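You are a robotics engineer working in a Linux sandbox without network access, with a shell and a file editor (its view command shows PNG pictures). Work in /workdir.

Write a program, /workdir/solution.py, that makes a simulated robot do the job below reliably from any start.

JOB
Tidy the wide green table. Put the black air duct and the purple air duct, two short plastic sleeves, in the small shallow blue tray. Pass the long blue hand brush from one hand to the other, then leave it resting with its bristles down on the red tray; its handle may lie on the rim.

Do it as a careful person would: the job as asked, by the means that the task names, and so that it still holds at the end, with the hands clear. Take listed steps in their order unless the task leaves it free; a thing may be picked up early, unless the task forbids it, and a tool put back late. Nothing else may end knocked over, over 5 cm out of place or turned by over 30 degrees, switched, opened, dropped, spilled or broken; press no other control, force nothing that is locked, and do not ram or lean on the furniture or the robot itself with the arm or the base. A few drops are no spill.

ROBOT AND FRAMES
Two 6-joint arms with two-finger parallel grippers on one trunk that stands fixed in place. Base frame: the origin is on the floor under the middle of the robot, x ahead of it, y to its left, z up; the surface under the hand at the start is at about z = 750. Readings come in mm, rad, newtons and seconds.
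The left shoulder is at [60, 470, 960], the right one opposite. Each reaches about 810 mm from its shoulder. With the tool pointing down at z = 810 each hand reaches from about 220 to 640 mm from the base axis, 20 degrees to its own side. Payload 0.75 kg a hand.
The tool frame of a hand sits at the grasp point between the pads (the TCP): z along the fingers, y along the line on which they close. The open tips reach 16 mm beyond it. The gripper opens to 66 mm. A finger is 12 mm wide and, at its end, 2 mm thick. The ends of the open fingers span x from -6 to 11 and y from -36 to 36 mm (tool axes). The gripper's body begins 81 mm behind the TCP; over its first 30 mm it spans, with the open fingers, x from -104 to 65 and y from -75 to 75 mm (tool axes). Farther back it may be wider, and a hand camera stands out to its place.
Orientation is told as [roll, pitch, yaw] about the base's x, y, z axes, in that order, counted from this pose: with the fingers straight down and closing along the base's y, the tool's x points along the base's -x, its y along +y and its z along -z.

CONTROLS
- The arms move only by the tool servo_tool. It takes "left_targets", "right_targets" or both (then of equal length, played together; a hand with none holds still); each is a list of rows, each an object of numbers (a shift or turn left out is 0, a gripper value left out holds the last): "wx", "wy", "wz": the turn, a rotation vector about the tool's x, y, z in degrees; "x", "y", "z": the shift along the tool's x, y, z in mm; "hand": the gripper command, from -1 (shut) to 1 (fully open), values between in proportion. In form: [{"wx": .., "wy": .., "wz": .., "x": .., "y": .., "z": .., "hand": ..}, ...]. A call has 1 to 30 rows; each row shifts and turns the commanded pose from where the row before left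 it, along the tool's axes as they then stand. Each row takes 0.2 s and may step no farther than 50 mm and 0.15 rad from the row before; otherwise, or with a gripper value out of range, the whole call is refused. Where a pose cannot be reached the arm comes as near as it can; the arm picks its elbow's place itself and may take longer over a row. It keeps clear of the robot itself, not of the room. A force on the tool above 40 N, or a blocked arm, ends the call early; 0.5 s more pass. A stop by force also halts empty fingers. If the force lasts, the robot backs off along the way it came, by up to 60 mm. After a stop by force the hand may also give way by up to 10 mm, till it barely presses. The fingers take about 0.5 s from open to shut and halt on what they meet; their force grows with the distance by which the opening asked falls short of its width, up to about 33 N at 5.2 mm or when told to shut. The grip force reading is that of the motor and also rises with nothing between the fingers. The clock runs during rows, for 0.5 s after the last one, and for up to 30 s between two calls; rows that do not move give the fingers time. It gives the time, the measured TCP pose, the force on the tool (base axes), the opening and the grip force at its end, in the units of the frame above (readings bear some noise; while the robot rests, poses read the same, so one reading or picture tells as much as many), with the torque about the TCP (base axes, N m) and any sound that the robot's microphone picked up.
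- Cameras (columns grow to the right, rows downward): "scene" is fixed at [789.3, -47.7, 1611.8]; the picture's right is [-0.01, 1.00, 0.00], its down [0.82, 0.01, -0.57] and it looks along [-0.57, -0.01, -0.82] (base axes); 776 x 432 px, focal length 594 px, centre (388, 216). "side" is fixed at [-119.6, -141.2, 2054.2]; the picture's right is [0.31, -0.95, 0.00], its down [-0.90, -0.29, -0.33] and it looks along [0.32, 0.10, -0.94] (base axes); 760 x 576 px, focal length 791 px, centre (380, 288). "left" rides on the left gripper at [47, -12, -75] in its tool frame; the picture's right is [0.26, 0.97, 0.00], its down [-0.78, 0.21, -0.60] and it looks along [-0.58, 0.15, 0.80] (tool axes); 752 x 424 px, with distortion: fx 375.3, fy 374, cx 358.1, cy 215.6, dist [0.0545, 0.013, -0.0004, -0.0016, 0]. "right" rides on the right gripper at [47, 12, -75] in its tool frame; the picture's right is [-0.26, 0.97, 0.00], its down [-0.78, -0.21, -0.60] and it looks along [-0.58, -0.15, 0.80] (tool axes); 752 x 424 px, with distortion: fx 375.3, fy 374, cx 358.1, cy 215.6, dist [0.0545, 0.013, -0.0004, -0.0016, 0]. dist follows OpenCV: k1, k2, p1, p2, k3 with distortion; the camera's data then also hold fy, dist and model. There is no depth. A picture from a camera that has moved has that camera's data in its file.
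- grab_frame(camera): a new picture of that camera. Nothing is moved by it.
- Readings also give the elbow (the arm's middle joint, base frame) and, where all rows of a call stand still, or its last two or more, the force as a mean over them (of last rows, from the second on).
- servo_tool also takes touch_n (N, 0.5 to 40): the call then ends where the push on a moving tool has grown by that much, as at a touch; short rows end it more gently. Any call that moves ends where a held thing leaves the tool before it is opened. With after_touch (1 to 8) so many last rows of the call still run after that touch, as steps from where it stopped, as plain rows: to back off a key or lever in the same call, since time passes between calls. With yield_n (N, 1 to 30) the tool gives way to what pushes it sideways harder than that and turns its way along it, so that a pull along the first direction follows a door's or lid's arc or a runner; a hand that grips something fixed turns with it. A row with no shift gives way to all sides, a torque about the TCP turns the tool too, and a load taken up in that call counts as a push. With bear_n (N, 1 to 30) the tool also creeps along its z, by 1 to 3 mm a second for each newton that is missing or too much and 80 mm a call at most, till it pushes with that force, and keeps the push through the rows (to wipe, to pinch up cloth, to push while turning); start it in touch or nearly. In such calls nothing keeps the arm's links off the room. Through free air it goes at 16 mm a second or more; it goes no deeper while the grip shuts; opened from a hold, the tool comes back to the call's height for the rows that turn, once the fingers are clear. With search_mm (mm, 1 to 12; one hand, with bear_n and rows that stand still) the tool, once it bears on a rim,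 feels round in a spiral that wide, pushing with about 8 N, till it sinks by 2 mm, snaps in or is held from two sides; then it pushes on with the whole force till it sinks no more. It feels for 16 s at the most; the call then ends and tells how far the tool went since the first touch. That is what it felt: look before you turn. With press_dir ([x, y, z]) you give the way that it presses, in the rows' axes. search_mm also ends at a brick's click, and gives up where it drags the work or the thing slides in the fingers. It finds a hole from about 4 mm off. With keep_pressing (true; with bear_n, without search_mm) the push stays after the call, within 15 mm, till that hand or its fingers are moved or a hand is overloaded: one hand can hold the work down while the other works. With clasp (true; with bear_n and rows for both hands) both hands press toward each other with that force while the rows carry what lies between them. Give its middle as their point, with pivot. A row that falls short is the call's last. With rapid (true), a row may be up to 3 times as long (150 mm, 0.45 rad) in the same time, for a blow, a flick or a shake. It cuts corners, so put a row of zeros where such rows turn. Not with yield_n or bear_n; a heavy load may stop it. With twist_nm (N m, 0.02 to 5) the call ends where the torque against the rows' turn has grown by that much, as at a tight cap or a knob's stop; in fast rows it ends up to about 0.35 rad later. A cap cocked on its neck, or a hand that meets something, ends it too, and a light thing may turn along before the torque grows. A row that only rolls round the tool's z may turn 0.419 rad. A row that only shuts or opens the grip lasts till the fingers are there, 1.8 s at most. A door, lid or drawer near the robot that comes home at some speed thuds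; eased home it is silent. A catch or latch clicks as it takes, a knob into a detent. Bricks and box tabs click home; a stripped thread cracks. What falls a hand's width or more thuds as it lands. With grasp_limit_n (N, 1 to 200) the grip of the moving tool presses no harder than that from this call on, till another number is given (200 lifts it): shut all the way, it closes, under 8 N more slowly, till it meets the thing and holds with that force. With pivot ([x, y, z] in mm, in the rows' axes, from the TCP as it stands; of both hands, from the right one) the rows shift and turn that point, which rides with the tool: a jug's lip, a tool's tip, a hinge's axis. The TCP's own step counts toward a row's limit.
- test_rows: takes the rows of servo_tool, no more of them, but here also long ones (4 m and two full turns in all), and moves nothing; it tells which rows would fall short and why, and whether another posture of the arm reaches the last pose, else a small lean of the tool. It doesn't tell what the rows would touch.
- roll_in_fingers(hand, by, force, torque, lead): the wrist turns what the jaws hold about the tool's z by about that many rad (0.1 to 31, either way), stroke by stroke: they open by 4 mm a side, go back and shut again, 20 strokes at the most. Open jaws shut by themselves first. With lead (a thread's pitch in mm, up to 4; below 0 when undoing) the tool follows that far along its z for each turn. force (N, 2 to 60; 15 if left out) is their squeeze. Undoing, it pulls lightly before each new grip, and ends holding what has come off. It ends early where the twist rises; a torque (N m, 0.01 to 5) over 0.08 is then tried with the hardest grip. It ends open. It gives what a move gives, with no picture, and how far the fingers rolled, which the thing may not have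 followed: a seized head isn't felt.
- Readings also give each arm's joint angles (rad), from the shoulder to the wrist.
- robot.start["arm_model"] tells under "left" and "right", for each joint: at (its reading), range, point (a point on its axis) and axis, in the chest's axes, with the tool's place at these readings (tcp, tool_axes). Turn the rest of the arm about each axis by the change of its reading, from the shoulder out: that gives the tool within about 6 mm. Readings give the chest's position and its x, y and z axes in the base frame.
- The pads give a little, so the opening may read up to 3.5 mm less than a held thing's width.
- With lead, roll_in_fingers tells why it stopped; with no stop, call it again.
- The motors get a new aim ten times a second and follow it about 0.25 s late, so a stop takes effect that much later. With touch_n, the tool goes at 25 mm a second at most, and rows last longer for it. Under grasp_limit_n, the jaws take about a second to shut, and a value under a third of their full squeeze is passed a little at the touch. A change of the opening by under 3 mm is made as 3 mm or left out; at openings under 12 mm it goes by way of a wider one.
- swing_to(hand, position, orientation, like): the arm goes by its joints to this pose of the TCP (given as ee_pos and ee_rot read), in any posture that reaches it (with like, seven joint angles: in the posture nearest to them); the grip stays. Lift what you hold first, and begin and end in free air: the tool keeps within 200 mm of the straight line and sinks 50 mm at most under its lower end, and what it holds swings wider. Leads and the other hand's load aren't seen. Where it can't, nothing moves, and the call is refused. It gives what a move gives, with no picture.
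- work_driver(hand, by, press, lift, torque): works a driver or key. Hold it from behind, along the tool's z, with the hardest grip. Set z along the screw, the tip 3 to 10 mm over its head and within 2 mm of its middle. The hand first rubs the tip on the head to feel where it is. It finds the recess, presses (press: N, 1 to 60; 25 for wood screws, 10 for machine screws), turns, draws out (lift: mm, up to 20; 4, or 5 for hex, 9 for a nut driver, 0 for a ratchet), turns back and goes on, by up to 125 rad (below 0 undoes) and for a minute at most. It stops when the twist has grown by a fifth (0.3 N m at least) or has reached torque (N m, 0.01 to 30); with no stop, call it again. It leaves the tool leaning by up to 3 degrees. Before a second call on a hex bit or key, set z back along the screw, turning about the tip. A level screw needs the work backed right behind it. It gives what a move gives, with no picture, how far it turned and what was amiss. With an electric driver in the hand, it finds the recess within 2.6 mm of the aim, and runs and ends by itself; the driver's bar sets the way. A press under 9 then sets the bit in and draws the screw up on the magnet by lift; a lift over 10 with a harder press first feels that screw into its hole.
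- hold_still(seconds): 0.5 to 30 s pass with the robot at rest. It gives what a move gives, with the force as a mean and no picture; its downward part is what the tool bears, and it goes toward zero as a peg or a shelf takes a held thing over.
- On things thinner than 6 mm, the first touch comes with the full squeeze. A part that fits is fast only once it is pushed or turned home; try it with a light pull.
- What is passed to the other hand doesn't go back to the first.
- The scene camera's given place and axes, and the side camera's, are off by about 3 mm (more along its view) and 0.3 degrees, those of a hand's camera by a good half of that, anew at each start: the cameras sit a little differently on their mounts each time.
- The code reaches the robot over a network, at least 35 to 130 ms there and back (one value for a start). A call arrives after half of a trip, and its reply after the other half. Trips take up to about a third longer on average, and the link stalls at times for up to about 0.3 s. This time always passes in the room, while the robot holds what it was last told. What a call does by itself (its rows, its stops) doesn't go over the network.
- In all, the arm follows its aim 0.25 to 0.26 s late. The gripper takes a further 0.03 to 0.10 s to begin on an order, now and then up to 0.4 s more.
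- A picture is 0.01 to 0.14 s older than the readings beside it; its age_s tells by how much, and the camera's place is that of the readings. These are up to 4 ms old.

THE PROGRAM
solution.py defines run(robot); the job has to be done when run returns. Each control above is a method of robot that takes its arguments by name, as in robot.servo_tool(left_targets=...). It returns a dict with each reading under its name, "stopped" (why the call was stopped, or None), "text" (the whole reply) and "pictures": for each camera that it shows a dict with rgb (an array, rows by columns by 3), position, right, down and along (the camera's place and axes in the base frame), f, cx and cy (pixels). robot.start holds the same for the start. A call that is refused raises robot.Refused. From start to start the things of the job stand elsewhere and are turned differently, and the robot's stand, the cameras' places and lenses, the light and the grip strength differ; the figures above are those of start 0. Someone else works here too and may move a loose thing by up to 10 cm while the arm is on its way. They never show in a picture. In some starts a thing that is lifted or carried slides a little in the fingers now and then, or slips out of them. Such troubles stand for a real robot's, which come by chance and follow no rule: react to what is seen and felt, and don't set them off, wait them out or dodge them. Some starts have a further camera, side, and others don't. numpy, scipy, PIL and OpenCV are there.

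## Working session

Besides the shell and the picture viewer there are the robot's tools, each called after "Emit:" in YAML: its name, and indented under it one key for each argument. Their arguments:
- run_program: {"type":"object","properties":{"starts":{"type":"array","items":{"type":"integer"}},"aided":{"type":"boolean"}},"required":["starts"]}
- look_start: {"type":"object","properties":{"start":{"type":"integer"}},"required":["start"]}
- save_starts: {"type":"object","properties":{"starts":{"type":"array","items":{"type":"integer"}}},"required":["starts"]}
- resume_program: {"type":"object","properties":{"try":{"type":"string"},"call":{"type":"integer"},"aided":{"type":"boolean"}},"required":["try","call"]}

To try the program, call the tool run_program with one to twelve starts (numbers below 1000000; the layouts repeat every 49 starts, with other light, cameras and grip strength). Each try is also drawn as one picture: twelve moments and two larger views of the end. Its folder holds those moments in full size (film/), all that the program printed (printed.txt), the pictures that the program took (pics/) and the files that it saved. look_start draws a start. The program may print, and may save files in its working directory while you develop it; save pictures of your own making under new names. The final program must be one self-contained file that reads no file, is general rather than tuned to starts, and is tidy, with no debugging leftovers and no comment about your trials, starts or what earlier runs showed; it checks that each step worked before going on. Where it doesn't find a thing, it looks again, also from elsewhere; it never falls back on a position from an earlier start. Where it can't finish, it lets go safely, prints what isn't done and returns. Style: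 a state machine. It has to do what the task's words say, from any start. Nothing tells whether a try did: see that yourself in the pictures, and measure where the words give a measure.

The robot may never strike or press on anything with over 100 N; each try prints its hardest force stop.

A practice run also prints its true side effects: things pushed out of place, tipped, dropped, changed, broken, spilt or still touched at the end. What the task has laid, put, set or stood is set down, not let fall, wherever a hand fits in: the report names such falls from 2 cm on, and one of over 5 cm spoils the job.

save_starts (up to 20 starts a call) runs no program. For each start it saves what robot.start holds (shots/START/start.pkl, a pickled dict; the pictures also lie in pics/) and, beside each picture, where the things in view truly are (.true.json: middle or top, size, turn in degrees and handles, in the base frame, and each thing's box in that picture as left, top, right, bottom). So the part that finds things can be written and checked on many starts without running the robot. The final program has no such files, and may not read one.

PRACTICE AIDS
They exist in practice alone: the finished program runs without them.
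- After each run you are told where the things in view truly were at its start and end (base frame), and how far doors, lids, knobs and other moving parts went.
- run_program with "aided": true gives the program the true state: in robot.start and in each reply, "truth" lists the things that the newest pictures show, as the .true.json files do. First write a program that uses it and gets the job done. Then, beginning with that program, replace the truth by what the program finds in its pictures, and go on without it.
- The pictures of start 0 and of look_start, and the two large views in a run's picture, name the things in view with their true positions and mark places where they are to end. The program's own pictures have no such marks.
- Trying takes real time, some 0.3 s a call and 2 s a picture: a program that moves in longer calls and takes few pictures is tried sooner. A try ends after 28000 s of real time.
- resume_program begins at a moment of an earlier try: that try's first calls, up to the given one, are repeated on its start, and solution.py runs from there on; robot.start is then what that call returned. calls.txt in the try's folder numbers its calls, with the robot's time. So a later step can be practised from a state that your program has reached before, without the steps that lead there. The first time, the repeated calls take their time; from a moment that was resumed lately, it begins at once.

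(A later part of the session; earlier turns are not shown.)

```bash
cd /workdir; ls; wc -l src/*.py dev/*.py; cat src/00_head.py; cat src/10*.py
```

```text
build.py
dev
pics
runs
shots
solution.py
src
start0
    23 src/00_head.py
   175 src/10_geometry.py
   120 src/20_models.py
   260 src/30_vision.py
   257 src/40_arm.py
   283 src/45_world.py
   272 src/50_plans.py
   405 src/60_job.py
    18 dev/base.py
    19 dev/cal1.py
    64 dev/cal2.py
    18 dev/colstat.py
    13 dev/crops.py
    14 dev/data.py
    11 dev/dyn1.py
    34 dev/dyn2.py
    10 dev/finger.py
    25 dev/finger2.py
    25 dev/gaps.py
    11 dev/head.py
    78 dev/hooks.py
    18 dev/mont.py
    31 dev/shapes0.py
     2 dev/sub.py
     9 dev/t.py
    24 dev/t_plan.py
    22 dev/t_search.py
    10 dev/t_search_rep.py
    17 dev/t_survey.py
    12 dev/table.py
  2280 total
"""Tidies the green table: both air ducts go into the blue tray, then the hand brush is passed
from the right hand to the left and laid, bristles down, in the red tray.

The things are found by fitting their outlines to the pictures. The fixed cameras tell roughly
where they are; the hand cameras tell exactly, and also how far a hand lies from its reading.
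"""
import math
from functools import cache
from itertools import product

import cv2
import numpy as np
from scipy import fft
from scipy.linalg import block_diag
from scipy.spatial import ConvexHull
from scipy.spatial.transform import Rotation

TABLE_Z = 750.0
WORK_AREA = (170.0, 640.0, -620.0, 520.0)  # x from, x to, y from, y to
PIXEL_MIDDLE = 0.5
FULL_OPENING = 66.0
CLUTTER_HEIGHT = 60.0
TRAVEL_ROOM = 13.0
# ------------------------------------------------------------------ geometry
# A pose is a 4 x 4 matrix; lengths are in mm and angles in rad.

UP = np.array([0.0, 0.0, 1.0])
TOOL_DOWN = np.diag([-1.0, 1.0, -1.0])
HALF_TURN = np.diag([-1.0, -1.0, 1.0])
UPSIDE_DOWN = np.diag([1.0, -1.0, -1.0])


def pose(place=(0, 0, 0), axes=None):
    T = np.eye(4)
    T[:3, 3] = place
    if axes is not None:
        T[:3, :3] = axes
    return T


def inverse(T):
    return pose(-T[:3, :3].T @ T[:3, 3], T[:3, :3].T)


def carry(T, points):
    return np.asarray(points, float) @ T[:3, :3].T + T[:3, 3]


def turn(vector):
    return Rotation.from_rotvec(vector).as_matrix()


def turn_of(axes):
    return Rotation.from_matrix(axes[:3, :3]).as_rotvec()


def shifted(T, by):
    return pose(T[:3, 3] + np.asarray(by, float), T[:3, :3])


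def nudged(T, step):
    """T, shifted by step[:3] and turned about its own origin by step[3:] (base axes)."""
    return pose(T[:3, 3] + step[:3], turn(step[3:]) @ T[:3, :3])


def step_between(A, B):
    """The step that nudges A onto B."""
    return np.r_[B[:3, 3] - A[:3, 3], turn_of(B[:3, :3] @ A[:3, :3].T)]


def offset(A, B, lever):
    """How far two poses are apart; a turn counts by what it moves the end of a lever."""
    step = step_between(A, B)
    return max(np.linalg.norm(step[:3]), lever * np.linalg.norm(step[3:]))


def unit(v):
    v = np.asarray(v, float)
    return v / (np.linalg.norm(v, axis=-1, keepdims=True) + 1e-12)


def heading(yaw):
    return np.array([math.cos(yaw), math.sin(yaw), 0.0])


def yaw_of(T):
    return math.atan2(T[1, 0], T[0, 0])


def wrap(angle, period=2 * math.pi):
    return (angle + period / 2) % period - period / 2


def short_of(value, wanted, scale):
    """A cost that grows as a value falls short of what is wanted."""
    return (np.maximum(wanted - value, 0.0) / scale) ** 2


def standing(x, y, yaw=0.0, z=TABLE_Z):
    return pose((x, y, z), turn(UP * yaw))


def tool_axes(yaw, lean=0.0):
    """Fingers down, closing square to the heading yaw, their tips leaning toward that heading."""
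    return turn(UP * yaw) @ turn((0, -lean, 0)) @ TOOL_DOWN


def box(x0, x1, y0, y1, z0, z1):
    return np.array([(x, y, z) for x in (x0, x1) for y in (y0, y1) for z in (z0, z1)], float)


def ring(radius, z, count=32):
    a = np.arange(count) * 2 * math.pi / count
    return np.c_[radius * np.cos(a), radius * np.sin(a), np.full(count, float(z))]


class Solid:
    """A convex body."""

    def __init__(self, corners):
        self.hull = ConvexHull(corners)
        self.corners = self.hull.points[self.hull.vertices]
        self.planes = np.unique(self.hull.equations.round(5), axis=0)
        self.middle = (self.corners.min(axis=0) + self.corners.max(axis=0)) / 2
        self.radius = np.linalg.norm(self.corners - self.middle, axis=1).max()

    def depth(self, points):
        """How far the points lie outside (at least); below zero they are inside."""
        out = np.linalg.norm(points - self.middle, axis=1) - self.radius
        near = out < 40
        out[near] = np.maximum(out[near], (points[near] @ self.planes[:, :3].T + self.planes[:, 3]).max(axis=1))
        return out

    def entry(self, eye, points, grow=0.0):
        """Where the rays from the eye (0) through the points (1) enter; inf where they miss."""
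        rays, toward = points - eye, self.middle - eye
        near = toward @ toward - (rays @ toward) ** 2 / (rays ** 2).sum(1) < (self.radius + 2 * grow) ** 2
        found = np.full(len(points), np.inf)
        if near.any():
            rate = rays[near] @ self.planes[:, :3].T
            rate = np.where(np.abs(rate) < 1e-9, 1e-9, rate)
            at = (grow - self.planes[:, :3] @ eye - self.planes[:, 3]) / rate
            enter = np.where(rate < 0, at, 0.0).max(axis=1)
            leave = np.where(rate > 0, at, np.inf).min(axis=1)
            found[near] = np.where(enter < leave, enter, np.inf)
        return found

    def surface(self, spacing):
        """Points all over the body's faces."""
        points = []
        for a, b, c in self.hull.points[self.hull.simplices]:
            n = math.ceil(max(np.linalg.norm([b - a, c - a, c - b], axis=1)) / spacing)
            points += [a + (i * (b - a) + j * (c - a)) / n for i in range(n + 1) for j in range(n + 1 - i)]
        points = np.vstack([self.corners, points])
        return points[np.unique(np.round(points / spacing), axis=0, return_index=True)[1]]

    def edge_samples(self, spacing):
        """Rows of: a point on an edge, the edge's direction, the normals of its two faces."""
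        rows = []
        hull = self.hull
        for face, others in enumerate(hull.neighbors):
            for k, other in enumerate(others):
                n1, n2 = hull.equations[face, :3], hull.equations[other, :3]
                if other < face or n1 @ n2 > 0.99999:
                    continue
                a, b = hull.points[np.delete(hull.simplices[face], k)]
                count = max(1, round(np.linalg.norm(b - a) / spacing))
                for t in (np.arange(count) + 0.5) / count:
                    rows.append((a + t * (b - a), unit(b - a), n1, n2))
        return np.array(rows)


class Shape:
    """A thing as a union of convex bodies; the coloured ones give its outline in a picture."""

    def __init__(self, colour, coloured, plain=(), spacing=4.0):
        self.colour = colour
        self.coloured = [Solid(c) for c in coloured]
        self.solids = self.coloured + [Solid(c) for c in plain]
        self.edges = [s.edge_samples(spacing) for s in self.coloured]
        self.corners = np.vstack([s.corners for s in self.solids])

    def outline(self, eye):
        """Points of the outline seen from the eye, with its direction and outward normal there."""
        found = []
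        for solid, edges in zip(self.coloured, self.edges):
            ray = edges[:, 0] - eye
            edges = edges[(ray * edges[:, 2]).sum(1) * (ray * edges[:, 3]).sum(1) < 0]
            point, along = edges[:, 0], edges[:, 1]
            normal = unit(np.cross(along, point - eye))
            normal *= np.sign((normal * (edges[:, 2] + edges[:, 3])).sum(1))[:, None]
            keep = np.abs((unit(point - eye) * along).sum(1)) < 0.97
            for other in self.solids:
                if other is not solid:
                    behind = np.inf if other in self.coloured else 0.97
                    keep &= ~(other.entry(eye, point + normal) < behind)
            found.append(np.stack([point, along, normal], 1)[keep])
        return np.vstack(found)
```

```bash
cd /workdir; cat src/60_job.py
```

```text
# ------------------------------------------------------------------ the job

MOST_SETBACKS = 14   # for each thing
MOST_STEPS = 400
FAIR_COST = 45.0     # where the plain way costs more, the thing is first moved to a better spot


class Job:
    """The state machine. Each state is a method that does one step, checks it and returns the next state."""

    def __init__(self, robot):
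        self.robot, self.world = robot, World(robot)
        things = self.world.things
        self.left, self.right = (self.world.arms[side] for side in ("left", "right"))
        self.red, self.blue, self.brush = (things[name] for name in ("red tray", "blue tray", "brush"))
        self.ducts = [things["black duct"], things["purple duct"]]
        self.trays = {**dict.fromkeys(self.ducts, self.blue), self.brush: self.red}   # in the order of the job
        self.setbacks = dict.fromkeys(self.trays, 0)
        self.done = set()         # the things that have been set down in their trays and seen there
        self.unseen = set()       # the things that lie askew and have not been looked at closely
        self.shifted = set()      # the things that have been moved to a better spot
        self.taker = None         # the hand that the brush has been passed to
        self.thing = self.ducts[0]
        self.arm = self.grip = None
        self.purpose = None       # the state that deals with the thing once it is held
        self.stopped_arm = None

    def run(self):
        state = self.survey
        for _ in range(MOST_STEPS):
            self.world.debug_state(self, state)  # DEV
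            try:
                state = state()
            except Stopped as stop:
                self.stopped_arm, state = stop.arm, self.recover
            if state is None:
                break
        undone = [thing.name for thing in self.trays if thing not in self.done]
        print("Not done: " + ", ".join(undone) if undone else "The job is done.")

    # ---- steps that several states share

    def setback(self, state, weight=1):
        """Counts a failed step, and goes on with this state unless there have been too many."""
        self.setbacks[self.thing] += weight
        return state if self.setbacks[self.thing] < MOST_SETBACKS else self.choose

    def park(self, arm):
        sign = 1 if arm is self.left else -1
        spot = pose((340, sign * 400, 980), tool_axes(-sign * 0.25))
        if not arm.load and distance(arm.pose, spot) > 30:
            self.world.travel(arm, spot)

    def lose(self, thing):
        """Forgets where a thing is and how it lies."""
        thing.pose, thing.askew = None, True
        self.unseen.add(thing)
        self.done.discard(thing)
        self.shifted.discard(thing)

    def look_down_on(self, points, height, thing):
        """Seeks a thing with the camera of the free hand that gets the better view of the points."""
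        world = self.world
        plans = [(*plan_lookout(world, arm, points, height), arm) for arm in (self.left, self.right) if not arm.load]
        _, view, arm = min(plans, key=lambda plan: plan[0])
        if view is None:
            return None
        self.park(world.other(arm))
        arm.set_opening(FULL_OPENING)
        world.travel(arm, view)
        return world.look(arm, thing, anew=True)

    def back_off_to_view(self, arm, thing, T):
        """Takes the hand to where it sees the thing, turned as T and back from it."""
        view = plan_view(self.world, arm, [T], carry(thing.pose, thing.points))[1]
        self.world.travel(arm, T @ pose((0, 0, -100)) if view is None else view)

    def reach_in(self, arm, thing, opening):
        """Brings the open fingers round the thing, looking on the way; tells whether they got there."""
        def goal(back=0.0):
            return thing.pose @ self.grip.pose @ pose((0, 0, -back))

        if abs(arm.opening - opening) > 2:
            arm.set_opening(opening)
        arm.move(goal(STAND_OFF + 6), within=8.0)
        for back in (STAND_OFF - 10, 0.0, 0.0):
            expected = goal()
            if self.world.look(arm, thing) is False or offset(goal(), expected, 60) > 15:
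                return False
            if arm.miss(goal(back)) < 3.5:
                return True
            arm.move(goal(back), pace=9.0, within=2.0)
        if arm.miss(goal()) > 5:
            arm.troubles.append(goal())
            return False
        return True

    def take_hold(self, arm, thing, opening):
        """Reaches in and shuts the fingers; tells whether they hold the thing, and else draws them back."""
        if self.reach_in(arm, thing, opening):
            arm.set_opening(0.0)
            if -6 < arm.opening - self.grip.width < 10:
                arm.load, arm.grip, arm.sag = thing, inverse(arm.pose) @ thing.pose, self.grip.sag
                return True
            arm.troubles.append(arm.pose)
            arm.set_opening(max(opening, arm.opening + 6))
        arm.draw_back(60)
        return False

    def let_go(self, arm, side):
        """Opens the fingers by so much a side and draws them back."""
        arm.load = None
        arm.set_opening(arm.opening + 2 * side)
        arm.draw_back(50)

    def hover(self, arm, place, over):
        """Carries the held thing to above a place, till all of it is higher than that."""
        goal = place @ inverse(arm.grip)
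        lowest = arm.points(goal)[-len(arm.load.points):, 2].min()
        self.world.travel(arm, shifted(goal, UP * (over - lowest)))

    def set_down(self, arm, place, side):
        """Lowers the held thing onto its place and lets it go."""
        thing, goal = arm.load, place @ inverse(arm.grip)
        above = min(arm.pose[2, 3] - goal[2, 3], 30.0)
        arm.move(shifted(goal, UP * above), pace=10.0, within=3.0)
        arm.move(shifted(goal, -1.5 * UP), pace=6.0)
        if arm.pose[2, 3] > goal[2, 3] + 3:
            arm.move(shifted(goal, -1.5 * UP), pace=6.0)
        thing.pose = shifted(place, (arm.pose - goal)[:3, 3] * (1, 1, 0))
        thing.askew = place[2, 2] < 0.9999
        self.let_go(arm, side)

    def in_its_tray(self, thing):
        """Tells whether a duct lies in the blue tray, or the brush has its bristles down in the red one."""
        tray = self.trays[thing]
        if thing.pose is None or tray.pose is None:
            return False
        points = carry(thing.pose, thing.points)
        if thing is self.brush:
            points = points[thing.points[:, 2] < 1]
        low = points[:, 2].min() < TABLE_Z + TRAY_FLOOR + 14
        return low and tray.inset(points).min() > 2 and (thing is not self.brush or thing.pose[2, 2] > 0.9)

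    def tray_stays(self, arm, tray):
        """Looks at the tray below the held thing; tells whether it still stands where it was thought to."""
        expected = tray.pose
        self.world.survey([tray] + [arm.load] * (arm.load is self.brush))
        if tray.pose is not None:
            self.world.look(arm)
        if tray.pose is None or offset(tray.pose, expected, 80) > 15:
            self.done -= {thing for thing in self.done if self.trays[thing] is tray}
            return False
        return arm.holds()

    # ---- the states

    def survey(self):
        """Finds the things with the fixed cameras."""
        world = self.world
        world.survey([thing for thing in world.things.values() if thing not in self.done and not world.holder(thing)])
        return self.choose

    def choose(self):
        """Decides what comes next."""
        waiting = [t for t in self.trays if t not in self.done and self.setbacks[t] < MOST_SETBACKS]
        for arm in (self.left, self.right):
            if arm.load and not arm.holds():
                self.stopped_arm = arm
                return self.recover
            if arm.load:
                self.thing, self.arm = arm.load, arm
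                if arm.load not in waiting:
                    return self.put_aside
                return self.search if self.trays[arm.load].pose is None else self.purpose
        if not waiting:
            return self.check
        thing = self.thing = waiting[0]
        if thing.pose is None or self.trays[thing].pose is None:
            return self.search
        return self.study if thing in self.unseen else self.approach

    def search(self):
        """Looks again with the arms out of the way, and then with a hand's camera along the table."""
        world = self.world
        missing = self.trays[self.thing] if self.trays[self.thing].pose is None else self.thing
        for arm in (self.left, self.right):
            self.park(arm)
        self.survey()
        if missing.pose is None and missing is self.thing and not missing.askew:
            self.lose(missing)
            self.survey()
        for y in (100, -100, 300, -300):
            if missing.pose is None:
                self.look_down_on(box(240, 480, y - 80, y + 80, TABLE_Z, TABLE_Z), 300, missing)
        if missing.pose is None:
            missing.not_at.clear()
        return self.setback(self.choose, 5 if missing.pose is None else 1)

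    def study(self):
        """Looks closely at a thing that has fallen, to learn how it lies."""
        thing = self.thing
        place = thing.pose
        if self.look_down_on(carry(place, thing.points), 230 if thing is self.brush else 140, thing):
            self.unseen.discard(thing)
            return self.approach
        thing.not_at.append(place)
        self.lose(thing)
        return self.setback(self.choose)

    def plan(self):
        """Chooses the hand and the grip for picking the thing up, and what is to follow."""
        world, thing = self.world, self.thing
        if thing is not self.brush:
            ways = [(self.left, self.stow, lambda arm, limit: plan_duct_fetch(world, arm, thing))]
        elif self.taker:
            ways = [(self.taker, self.lay, lambda arm, limit: plan_brush_refetch(world, arm, limit))]
        else:
            ways = [(arm, self.present, lambda arm, limit: plan_brush_fetch(world, arm, limit))
                    for arm in (self.left, self.right)]
        limit, self.grip = MOST_COST, None
        for arm, purpose, planner in ways:
            cost, grip = planner(arm, limit)
            world.debug_plans([(cost, grip, arm)])  # DEV
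            if cost < limit:
                limit, self.arm, self.grip, self.purpose = cost, arm, grip, purpose
        if limit > FAIR_COST and not (self.grip and thing in self.shifted):
            for arm in [self.taker] if thing is self.brush and self.taker else [self.left, self.right]:
                cost, grip = plan_shift(world, arm, thing, limit)
                world.debug_plans([(cost, grip, arm)])  # DEV
                if cost < limit:
                    limit, self.arm, self.grip, self.purpose = cost, arm, grip, self.shift

    def approach(self):
        """Takes a hand to where it sees the thing from near its grip."""
        world, thing = self.world, self.thing
        self.plan()
        if self.grip is None:
            self.lose(thing)
            return self.setback(self.choose, 4)
        self.park(world.other(self.arm))
        place = thing.pose
        self.back_off_to_view(self.arm, thing, place @ self.grip.pose)
        if not world.look(self.arm, thing):
            thing.not_at.append(place)
            self.arm.troubles.append(place @ self.grip.pose)
            thing.pose = None
            return self.setback(self.survey)
        if not thing.askew:
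            world.near_edge = min(world.near_edge, carry(thing.pose, thing.middle)[0])
        return self.pick if offset(thing.pose, place, 100) < 22 else self.setback(self.approach, 0.5)

    def pick(self):
        """Takes hold of the thing and lifts it."""
        arm, thing = self.arm, self.thing
        opening = fetch_opening(self.world, thing, self.grip)[1]
        if opening is None or not self.take_hold(arm, thing, opening):
            return self.setback(self.approach)
        thing.not_at.clear()
        arm.move(shifted(arm.pose, 15 * UP), pace=8.0)
        return self.choose

    def stow(self):
        """Sets the held duct down in the blue tray."""
        world, arm = self.world, self.arm
        others = [duct for duct in self.ducts if duct is not self.thing and self.in_its_tray(duct)]
        place = plan_stow(world, arm, alone=not others)
        if place is None:
            return self.setback(self.shift, 3)
        in_tray = inverse(self.blue.pose) @ place
        self.hover(arm, place, TABLE_Z + BLUE_TRAY[2] + 15)
        if not self.tray_stays(arm, self.blue):
            return self.setback(self.survey)
        self.set_down(arm, self.blue.pose @ in_tray, 4.5)
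        return self.verify

    def present(self):
        """Holds the brush out to the other hand."""
        world, giver = self.world, self.arm
        held, taker = inverse(giver.grip), world.other(giver)
        grip = plan_taking(world, giver, held, laying_costs(world, taker))[1]
        if grip is None:
            return self.setback(self.shift, 3)
        self.grip = grip
        world.travel(giver, plan_meeting(world, {giver: held, taker: grip.pose})[1] @ held)
        world.look(giver)
        world.survey([self.brush])
        return self.take_over if giver.holds() else self.choose

    def take_over(self):
        """The other hand takes hold of the brush, and the first lets go."""
        world, giver, brush = self.world, self.arm, self.brush
        taker = world.other(giver)
        self.back_off_to_view(taker, brush, brush.pose @ self.grip.pose)
        if not (world.look(taker, brush) and giver.holds() and self.take_hold(taker, brush, self.grip.width + 22)):
            self.park(taker)
            return self.setback(self.choose)
        self.arm, self.purpose = taker, self.lay
        self.let_go(giver, 11)
        if taker.holds():
            self.taker = taker
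            self.park(giver)
            world.look(taker)
            world.survey([brush])
        return self.choose

    def lay(self):
        """Lays the held brush down with its bristles in the red tray."""
        world, arm = self.world, self.arm
        self.taker = arm
        self.park(world.other(arm))
        place = plan_rest(world, arm, inverse(arm.grip), self.grip.width)[1]
        if place is None:
            return self.setback(self.shift, 3)
        in_tray = inverse(self.red.pose) @ place
        self.hover(arm, place, TABLE_Z + RED_TRAY[2] + 14)
        if not self.tray_stays(arm, self.red):
            return self.setback(self.survey)
        self.set_down(arm, self.red.pose @ in_tray, 7)
        return self.verify

    def verify(self):
        """Makes sure that the thing which was set down rests in its tray."""
        world, arm, thing = self.world, self.arm, self.thing
        self.back_off_to_view(arm, thing, arm.pose @ pose((0, 0, 40)))
        seen = world.look(arm, thing)
        if not seen or not self.in_its_tray(thing):
            thing.askew = True
            seen = self.look_down_on(carry(thing.pose, thing.points), 230 if thing is self.brush else 140, thing)
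        if not seen:
            self.lose(thing)
        elif self.in_its_tray(thing):
            self.done.add(thing)
            return self.choose
        return self.setback(self.choose, 2)

    def shift(self):
        """Sets the held thing down on a free part of the table."""
        world, arm, thing = self.world, self.arm, self.thing
        spots = free_spots(world, thing, arm.pose @ arm.grip)
        place = plan_spot(world, arm, thing, inverse(arm.grip), arm.opening, spots)[1]
        if place is None:
            return self.setback(self.choose, MOST_SETBACKS)
        self.hover(arm, place, TABLE_Z + 20)
        world.look(arm)
        self.set_down(arm, place, 7)
        self.shifted.add(thing)
        return self.setback(self.choose)

    def recover(self):
        """After a move has been stopped: notes what has fallen, and gets the hand clear."""
        world, arm = self.world, self.stopped_arm
        self.setbacks[self.thing] += 1
        world.note(self.robot.hold_still(seconds=1.0))
        fallen = [hand for hand in (self.left, self.right) if hand.load and not hand.holds()]
        for hand in fallen:
            self.lose(hand.load)
            hand.load = None
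        if not fallen:
            arm.troubles.append(arm.pose)
        if self.setbacks[self.thing] > 2 * MOST_SETBACKS:
            return None
        if arm.load:
            arm.move(shifted(arm.pose, 15 * UP), pace=8.0)
            return self.choose
        arm.set_opening(arm.opening + 10)
        arm.draw_back(40)
        for hand in (self.left, self.right):
            self.park(hand)
        return self.survey

    def put_aside(self):
        """Gives the held thing up: it is set down on a free spot, or else on whatever is below it."""
        arm = self.arm
        if self.setbacks[self.thing] < MOST_SETBACKS + 4:
            self.shift()
        if arm.load:
            lowest = carry(arm.pose @ arm.grip, arm.load.points)
            drop = (lowest[:, 2] - self.world.support(lowest)).min()
            arm.move(shifted(arm.pose, -drop * UP), pace=6.0)
            arm.load.pose, arm.load.askew = arm.pose @ arm.grip, True
            self.let_go(arm, 7)
        return self.choose

    def check(self):
        """Takes the hands away and makes sure that everything is still in its tray."""
        world = self.world
        for arm in (self.left, self.right):
            self.park(arm)
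        places = {thing: thing.pose for thing in self.done}
        world.survey([self.red, self.blue] + list(self.done))
        for thing, place in places.items():
            if not self.in_its_tray(thing):
                self.thing, thing.pose, thing.askew = thing, place, True
                height = 230 if thing is self.brush else 140
                if not (self.look_down_on(carry(place, thing.points), height, thing) and self.in_its_tray(thing)):
                    self.lose(thing)
                    return self.setback(self.choose, 2)
        for arm in (self.left, self.right):
            self.park(arm)
        return None


def run(robot):
    Job(robot).run()
```

```bash
cd /workdir; cat src/20*.py src/30*.py
```

```text
# ------------------------------------------------------------------ the things and the robot
# A thing's frame lies under its middle, on what it stands on, with x along its length.

DUCT_RADIUS, DUCT_HEIGHT = 22.5, 26.0
TRAY_FLOOR, TRAY_RIM = 4.0, 9.0   # the floor's height, the rim's width
BLUE_TRAY, RED_TRAY = (162.0, 92.0, 28.0), (252.0, 172.0, 70.0)
HANDLE_RADIUS, HEAD_HALF_WIDTH = 12.0, 17.4
HEAD_FRONT, BRUSH_BALANCE, HEAD_REAR, HANDLE_END = -142.0, -35.0, 19.0, 142.0


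def duct_shape(colour):
    sleeve = np.vstack([ring(DUCT_RADIUS, 0), ring(DUCT_RADIUS, 24.4), ring(21.8, DUCT_HEIGHT)])
    flange = np.vstack([ring(25.6, 0), ring(25.6, 4)])
    return Shape(colour, [sleeve, flange])


def tray_shape(colour, length, width, height):
    a, b = length / 2 - 0.3, width / 2 - 0.3
    lip = np.vstack([box(-a, a, -b, b, height - 13.5, height - 1),
                     box(1 - a, a - 1, 1 - b, b - 1, height - 1, height)])
    return Shape(colour, [lip, box(6.4 - a, a - 6.4, 6.4 - b, b - 6.4, 0, height - 12)], spacing=6.0)


def tray_walls(length, width, height):
    a, b = length / 2, width / 2
    walls = [box(-a, a, -b, b, 0, TRAY_FLOOR)]
    for s in (-1, 1):
        walls += [box(s * a, s * (a - TRAY_RIM), -b, b, 0, height), box(-a, a, s * b, s * (b - TRAY_RIM), 0, height)]
    return [Solid(w) for w in walls]


def handle_axis(x):
    """The point of the handle's axis at x, in the brush's frame."""
    return np.array([x, 0.0, 57.5 + 0.069 * x])


def brush_shape():
    head = [(x, s * (half - inset), z)
            for z, inset in ((44.4, 2.7), (47.1, 0), (56.6, 0), (59.3, 2.7))
            for x, half in ((HEAD_FRONT + inset, 12.6), (-106, HEAD_HALF_WIDTH), (HEAD_REAR - inset, HEAD_HALF_WIDTH))
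            for s in (-1, 1)]
    sections = [(-3, 11.7, 11.0), (18, 11.7, 12.6), (60, 12.1, 12.6), (108, 11.3, 12.4),
                (130, 10.7, 9.0), (138, 8.0, 6.7), (HANDLE_END, 3.2, 2.7)]
    handle = np.vstack([handle_axis(x) + ring(1, 0, 16)[:, [2, 0, 1]] * (0, wide, high)
                        for x, wide, high in sections])
    return Shape("blue", [np.array(head), handle], plain=[box(-138, 14, -16, 16, 0, 44.4)])


def finger_solid(side):
    """A finger in the tool frame, as it stands with the gripper shut."""
    tip, root = box(0, 10.5, 0, side * 2, 15, 15), box(-25, 24, 0, side * 28, -52, -52)
    return Solid(np.vstack([tip, root]))


FINGERS = {side: (finger_solid(side), Solid(box(-26, 30, 0, side * 42, -81, -48))) for side in (-1, 1)}
PALM = [Solid(box(-36, 36, -62, 62, -120, -81)), Solid(box(-104, -30, -27, 27, -135, -81)),
        Solid(box(30, 65, -24, 24, -111, -66)), Solid(box(-36, 36, -38, 38, -225, -120))]
PLATFORM = Solid(box(-250, 178, -610, 610, 785, 834))


def hand_bodies(opening, with_palm=True):
    """The hand's bodies with their poses in the tool frame."""
    bodies = [(s, pose((0, side * opening / 2, 0))) for side, solids in FINGERS.items() for s in solids]
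    return bodies + [(s, np.eye(4)) for s in PALM] * with_palm


FINGER_POINTS = {side: np.vstack([tip.surface(4.0), root.surface(12.0)]) for side, (tip, root) in FINGERS.items()}
PALM_POINTS = np.vstack([s.surface(13.0) for s in PALM])


@cache
def hand_points(opening):
    return np.vstack([PALM_POINTS] + [points + (0, side * opening / 2, 0) for side, points in FINGER_POINTS.items()])


def link_solid(a, b, radius):
    return Solid(np.vstack([p + box(-1, 1, -1, 1, -1, 1) * radius for p in (a, b)]))


class Thing:
    """A thing of the job: its shape, its top's plan for the search, and where it is thought to be."""

    def __init__(self, name, shape, plan, top, period, middle=(0, 0, 0), attitudes=(), size=None):
        self.name, self.shape, self.top, self.period = name, shape, top, period
        self.plan = plan                      # convex polygons
        self.middle = np.array(middle, float)
        self.attitudes = attitudes            # the ways in which it can lie
        self.size = size                      # a tray's length, width and height
        self.obstacle = tray_walls(*size) if size else shape.solids
        self.points = np.vstack([s.surface(10.0) for s in shape.solids])
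        self.pose = None
        self.askew = False                    # it may lie in any way and on anything
        self.not_at = []                      # places where it was sought in vain

    def set_on(self, spot, attitude):
        """Its pose, turned so, with its middle over a spot and its lowest point on it."""
        x, y, _ = attitude @ self.middle
        return spot @ pose((-x, -y, -(self.points @ attitude[2]).min()), attitude)

    def inset(self, points):
        """How far the points lie within a tray's outer edge, seen from above."""
        return (np.array(self.size[:2]) / 2 - np.abs(carry(inverse(self.pose), points)[..., :2])).min(axis=-1)


def make_things():
    def rectangle(x0, x1, half):
        return np.array([(x0, -half), (x1, -half), (x1, half), (x0, half)])

    things = [Thing(f"{colour} tray", tray_shape(colour, *size), [rectangle(-size[0] / 2, size[0] / 2, size[1] / 2)],
                    size[2] - 4, math.pi, size=size)
              for colour, size in (("red", RED_TRAY), ("blue", BLUE_TRAY))]
    rolled = [turn(UP * yaw) @ turn((roll, 0, 0)) for yaw in (0, math.pi) for roll in (0, -math.pi / 2, math.pi / 2)]
    things.append(Thing("brush", brush_shape(),
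                        [rectangle(HEAD_FRONT, HEAD_REAR, HEAD_HALF_WIDTH), rectangle(0, HANDLE_END, HANDLE_RADIUS)],
                        57.0, 2 * math.pi, (BRUSH_BALANCE, 0, 52), rolled))
    tipped = [np.eye(3), UPSIDE_DOWN] + [turn(UP * k * math.pi / 4) @ turn((0, math.pi / 2, 0)) for k in range(8)]
    things += [Thing(f"{colour} duct", duct_shape(colour), [ring(DUCT_RADIUS, 0)[:, :2]], 18.0, 0.0,
                     (0, 0, DUCT_HEIGHT / 2), tipped)
               for colour in ("purple", "black")]
    return {t.name: t for t in things}
# ------------------------------------------------------------------ pictures

def ramp(x, low, high):
    return np.clip((x - low) / (high - low), 0.0, 1.0)


def colour_maps(rgb):
    """How surely each pixel has each colour of the job, from 0 to 1."""
    r, g, b = cv2.split(cv2.GaussianBlur(rgb, (0, 0), 0.7))
    total = r + g + b + 30
    green = (g - np.maximum(r, b)) / total
    table = green > 0.035
    light = np.median(total[table]) if table.mean() > 0.02 else 330.0
    maps = {
        "blue": ramp(np.minimum(b - g, 0.6 * (b - r)) / total, 0.04, 0.085),
        "red": ramp((r - np.maximum(g, b)) / total, 0.08, 0.17),
        "purple": ramp((np.minimum(r, b) - g) / total, 0.0, 0.05) * ramp((r - g) / total, 0.01, 0.05),
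    }
    grey = ramp(np.maximum(np.abs(g - r), np.abs(g - b)) / total, 0.065, 0.035) * ramp(total / light, 1.6, 1.3)
    dark = ramp(total / light, 0.6, 0.42)
    plain = 1 - np.maximum.reduce(list(maps.values()))
    maps["black"] = np.maximum(grey, dark) * plain
    maps["white"] = ramp(green, 0.035, 0.015) * ramp(total / light, 1.25, 1.55) * plain
    return maps


def sample(image, pixels):
    flat = pixels.reshape(-1, 2).astype(np.float32)
    parts = [cv2.remap(image, flat[None, i:i + 30000], None, cv2.INTER_LINEAR)[0]
             for i in range(0, len(flat), 30000)]
    return np.concatenate(parts).reshape(pixels.shape[:-1] + image.shape[2:])


def picture_pose(picture):
    axes = np.array([picture[k] for k in ("right", "down", "along")]).T
    return pose(picture["position"], Rotation.from_matrix(axes).as_matrix())


class View:
    """A picture, its camera's pose, and the bodies that stand in its way."""

    def __init__(self, picture):
        self.rgb = np.asarray(picture["rgb"], np.float32)
        self.maps = colour_maps(self.rgb)
        self.pose = picture_pose(picture)
        self.focal = np.array([picture["f"], picture.get("fy", picture["f"])])
        self.centre = np.array([picture["cx"], picture["cy"]]) - PIXEL_MIDDLE
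        self.dist = picture.get("dist", np.zeros(5))
        self.size = np.array(self.rgb.shape[1::-1])
        self.riding = []    # (solid, pose in the camera's frame, margin)
        self.standing = []  # (solid, pose in the base frame, margin)

    def pixels(self, local):
        """Where points of the camera's frame show; those behind it land far outside."""
        z = local[..., 2]
        x, y = np.clip(np.moveaxis(local[..., :2], -1, 0) / np.maximum(z, 1e-3), -3, 3)
        k1, k2, p1, p2, k3 = self.dist
        r2 = x * x + y * y
        gain = 1 + r2 * (k1 + r2 * (k2 + r2 * k3))
        u = x * gain + 2 * p1 * x * y + p2 * (r2 + 2 * x * x)
        v = y * gain + 2 * p2 * x * y + p1 * (r2 + 2 * y * y)
        return np.where(z[..., None] > 5, np.stack([u, v], -1) * self.focal + self.centre, -1e4)

    def project(self, points):
        return self.pixels(carry(inverse(self.pose), points))

    def inside(self, pixels, border=1.0):
        return ((pixels >= border) & (pixels <= self.size - 1 - border)).all(axis=-1)

    def blocked(self, points, others=()):
        """Which points lie behind the robot or behind the other bodies."""
        hidden = np.zeros(len(points), bool)
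        bodies = [(s, self.pose @ T, m) for s, T, m in self.riding] + self.standing + list(others)
        for solid, T, margin in bodies:
            back = inverse(T)
            hidden |= solid.entry(carry(back, self.pose[:3, 3]), carry(back, points), margin) < 1
        return hidden

    def outline(self, shape, T, others=()):
        """The visible outline of a shape at T: its points, their pixels, their outward normals,
        and how many points the whole outline has."""
        rows = shape.outline(carry(inverse(T), self.pose[:3, 3]))
        world = carry(T, rows[:, 0])
        at = self.project(world)
        keep = self.inside(at, 4)
        keep[keep] = ~self.blocked(world[keep], others)
        rows, world, at = rows[keep], world[keep], at[keep]
        along = unit(self.project(world + 0.2 * rows[:, 1] @ T[:3, :3].T) - at)
        out = self.project(world + 0.2 * rows[:, 2] @ T[:3, :3].T) - at
        normal = np.c_[along[:, 1], -along[:, 0]]
        return rows[:, 0], at, normal * np.sign((normal * out).sum(1))[:, None], len(keep)

    def edges(self, colour, at, normal, reach):
        """Seeks the colour's end along each normal: how far off it is, and how clear (0 to 1)."""
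        span = 3 if reach < 8 else 5
        t = np.arange(-reach - span, reach + span + 1)
        spots = at[:, None] + t[None, :, None] * normal[:, None]
        line = sample(self.maps[colour], spots)
        total = np.cumsum(np.c_[np.zeros(len(at)), line], axis=1)
        k = np.arange(span, len(t) - span)
        drop = (total[:, k] - total[:, k - span] - total[:, k + span + 1] + total[:, k + 1]) / span
        drop *= self.inside(spots[:, k - span]) & self.inside(spots[:, k + span])
        best = (drop * (1 - 0.3 * np.abs(t[k]) / reach)).argmax(axis=1)
        off = t[k][best].astype(float)
        fine = np.arange(-3, 3.01, 0.5)
        mix = sample(self.rgb, at[:, None] + (off[:, None] + fine)[..., None] * normal[:, None])
        inner, outer = mix[:, :2].mean(1), mix[:, -2:].mean(1)
        contrast = inner - outer
        share = ((mix - outer[:, None]) * contrast[:, None]).sum(2) / ((contrast ** 2).sum(1)[:, None] + 1)
        off += np.clip(share, 0, 1).sum(1) * 0.5 - 3.25
        return off, drop[np.arange(len(at)), best]


class Guess:
    """A shape with its supposed pose; the rows of spread are steps by which that may well be off."""

    def __init__(self, shape, T, spread):
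        self.shape, self.pose, self.prior, self.spread = shape, T, T, spread
        self.hiders = []    # further bodies that may stand in front of it
        self.whole = 0      # the points of its outline,
        self.in_view = 0    # those of them that could show,
        self.telling = 0    # those that have a background of another colour,
        self.seen = 0       # and those that the picture confirms
        self.closeness = 0  # how snugly the outline lies on the edges, from 0 to 1

    @property
    def share(self):
        return self.seen / max(self.telling, 1)

    def confirmed(self):
        return self.share > 0.56 and self.seen >= max(12, 0.08 * self.whole, 0.35 * self.in_view)

    def refuted(self):
        return self.share < 0.4 and self.telling >= max(8, 0.08 * self.whole)

    def bodies(self, margin=1.0):
        return [(solid, self.pose, margin) for solid in self.shape.solids]


def fit(view, guesses, camera_spread, reaches, camera_prior=None):
    """Moves the guesses and the view's camera till the outlines lie on the picture's edges."""
    prior = view.pose if camera_prior is None else camera_prior
    firmness = block_diag(*[np.linalg.inv(s.T @ s) for s in [camera_spread] + [g.spread for g in guesses]])
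    for reach in reaches:
        matches = []
        for g in guesses:
            others = g.hiders + [b for o in guesses if o is not g for b in o.bodies()]
            local, at, normal, g.whole = view.outline(g.shape, g.pose, others)
            g.in_view, g.telling, g.seen, g.closeness = len(at), 0, 0, 0
            if len(at):
                off, clear = view.edges(g.shape.colour, at, normal, reach)
                good = clear > 0.3
                close = 1.5 + 0.5 * view.focal[0] / np.linalg.norm(carry(g.pose, local) - view.pose[:3, 3], axis=1)
                seen = good & (np.abs(off) < close)
                alike = np.minimum(*(sample(view.maps[g.shape.colour], at + d * normal) for d in (-3, 4))) > 0.6
                g.seen, g.telling = int(seen.sum()), int((seen | ~alike).sum())
                g.closeness = (good / (1 + (2 * off / close) ** 2)).sum() / (g.telling + 5)
                matches.append((g, local[good], (at + off[:, None] * normal)[good], normal[good],
                                clear[good] * min(1.0, 40 / len(at))))
        for soft in (reach * 0.6, reach * 0.35, reach * 0.25):
            info = firmness.copy()
            pull = -info @ np.concatenate([step_between(prior, view.pose)]
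                                          + [step_between(g.prior, g.pose) for g in guesses])
            for g, local, target, normal, weight in matches:
                world = carry(g.pose, local)
                at = view.project(world)
                miss = ((at - target) * normal).sum(1)
                slope = np.stack([((view.project(world + 0.1 * e) - at) * normal).sum(1) * 10
                                  for e in np.eye(3)], 1)
                J = np.zeros((len(world), len(info)))
                J[:, :6] = -np.c_[slope, np.cross(world - view.pose[:3, 3], slope)]
                k = 6 + 6 * guesses.index(g)
                J[:, k:k + 6] = np.c_[slope, np.cross(world - g.pose[:3, 3], slope)]
                w = weight / (1 + (miss / soft) ** 2) ** 2 / max(1.0, 0.25 * reach) ** 2
                info += J.T @ (J * w[:, None])
                pull -= J.T @ (w * miss)
            step = np.linalg.solve(info, pull).reshape(-1, 6)
            view.pose = nudged(view.pose, step[0])
            for g, s in zip(guesses, step[1:]):
                g.pose = nudged(g.pose, s)


def match_scores(view, guess, poses):
    """How well the outline would part its colour from the rest, for each pose in the camera's frame."""
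    local, _, normal, _ = view.outline(guess.shape, guess.pose, guess.hiders)
    if len(local) < 5:
        return np.zeros(len(poses))
    pick = np.linspace(0, len(local) - 1, min(len(local), 60)).astype(int)
    at = view.pixels(local[pick] @ poses[:, :3, :3].transpose(0, 2, 1) + poses[:, None, :3, 3])
    image, normal = view.maps[guess.shape.colour], normal[pick]
    drop = sum(sample(image, at - d * normal) - sample(image, at + d * normal) for d in (2, 5, 9)) / 3
    return (drop * view.inside(at, 5)).sum(1)


def align(view, guesses, widest):
    """Turns the view's camera, by up to the widest angle, to where the guesses match best."""
    while widest > 0.01:
        across, roll = np.linspace(-widest, widest, 17), np.linspace(-widest, widest, 5) * 0.6
        turns = np.stack(np.meshgrid(across, across, roll), -1).reshape(-1, 3)
        changes = np.tile(np.eye(4), (len(turns), 1, 1))
        changes[:, :3, :3] = turn(turns)
        scores = -np.linalg.norm(turns, axis=1) / widest
        for g in guesses:
            trust = 0.5 if g.shape.colour == "black" else 1.0
            scores += trust * match_scores(view, g, changes @ inverse(view.pose) @ g.pose)
        view.pose = view.pose @ inverse(changes[scores.argmax()])
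        widest /= 4


def jiggle(view, guess):
    """Moves a guess, within what it may be off, to where it matches best."""
    trials = np.random.default_rng(0).normal(size=(1200, len(guess.spread)))
    trials[0] = 0
    for scale in (1.0, 0.5, 0.25):
        steps = trials @ guess.spread * scale
        poses = np.tile(guess.pose, (len(steps), 1, 1))
        poses[:, :3, :3] = turn(steps[:, 3:]) @ guess.pose[:3, :3]
        poses[:, :3, 3] += steps[:, :3]
        scores = match_scores(view, guess, inverse(view.pose) @ poses) - 0.3 * scale ** 2 * (trials ** 2).sum(1)
        guess.pose = poses[scores.argmax()]


def search(view, thing, others, count=3):
    """The likeliest poses of a thing that stands anywhere on the table, each with its score."""
    cell = 5.0 if thing.period else 4.0
    xs, ys = np.arange(*WORK_AREA[:2], cell), np.arange(*WORK_AREA[2:], cell)
    grid = np.stack(np.meshgrid(xs, ys, [TABLE_Z + thing.top], indexing="ij"), -1).reshape(-1, 3)
    at = view.project(grid)
    known = view.inside(at)
    known[known] = ~view.blocked(grid[known], others)
    wanted = unwanted = view.maps[thing.shape.colour]
    if thing.shape.colour == "black":  # other things have dark holes, too
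        wanted = wanted - 2 * view.maps["purple"] - view.maps["white"]
        unwanted = unwanted + view.maps["white"]
    layers = np.array([sample(wanted, at) * known, sample(unwanted, at) * known, known], np.float32)
    half = int(max(np.linalg.norm(p, axis=1).max() for p in thing.plan) / cell) + 7
    size = [fft.next_fast_len(n + 2 * half, real=True) for n in (len(xs), len(ys))]
    layers = fft.rfft2(layers.reshape(3, len(xs), -1), size)
    yaws = np.arange(0, thing.period, math.pi / 26) if thing.period else np.zeros(1)
    scores = []
    for yaw in yaws:
        core = np.zeros((2 * half + 1,) * 2, np.uint8)
        for polygon in thing.plan:
            corners = half - (polygon @ turn(UP * yaw)[:2, :2].T)[:, ::-1] / cell
            cv2.fillConvexPoly(core, np.round(corners).astype(np.int32), 1)
        near, far = (cv2.dilate(core, cv2.getStructuringElement(cv2.MORPH_ELLIPSE, (n, n))) for n in (3, 11))
        core, halo = (fft.rfft2(m.astype(np.float32) / np.float32(m.sum()), size) for m in (core, far - near))
        sums = fft.irfft2(np.array([layers[0] * core, layers[2] * core, layers[1] * halo, layers[2] * halo]), size)
        inner, inner_seen, outer, outer_seen = sums[:, half:half + len(xs), half:half + len(ys)]
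        contrast = inner / (inner_seen + 0.03) - (outer + 0.03) / (outer_seen + 0.03)
        scores.append(np.sqrt(np.maximum(inner_seen, 0)) * contrast)
    scores, found = np.array(scores), []
    for _ in range(count):
        k, i, j = np.unravel_index(scores.argmax(), scores.shape)
        if scores[k, i, j] < 0.2:
            break
        found.append((standing(xs[i], ys[j], yaws[k]), scores[k, i, j]))
        alike = np.abs(wrap(yaws - yaws[k], thing.period or 1.0)) < 0.5
        scores[alike, max(i - 7, 0):i + 8, max(j - 7, 0):j + 8] = -1
    return found
```

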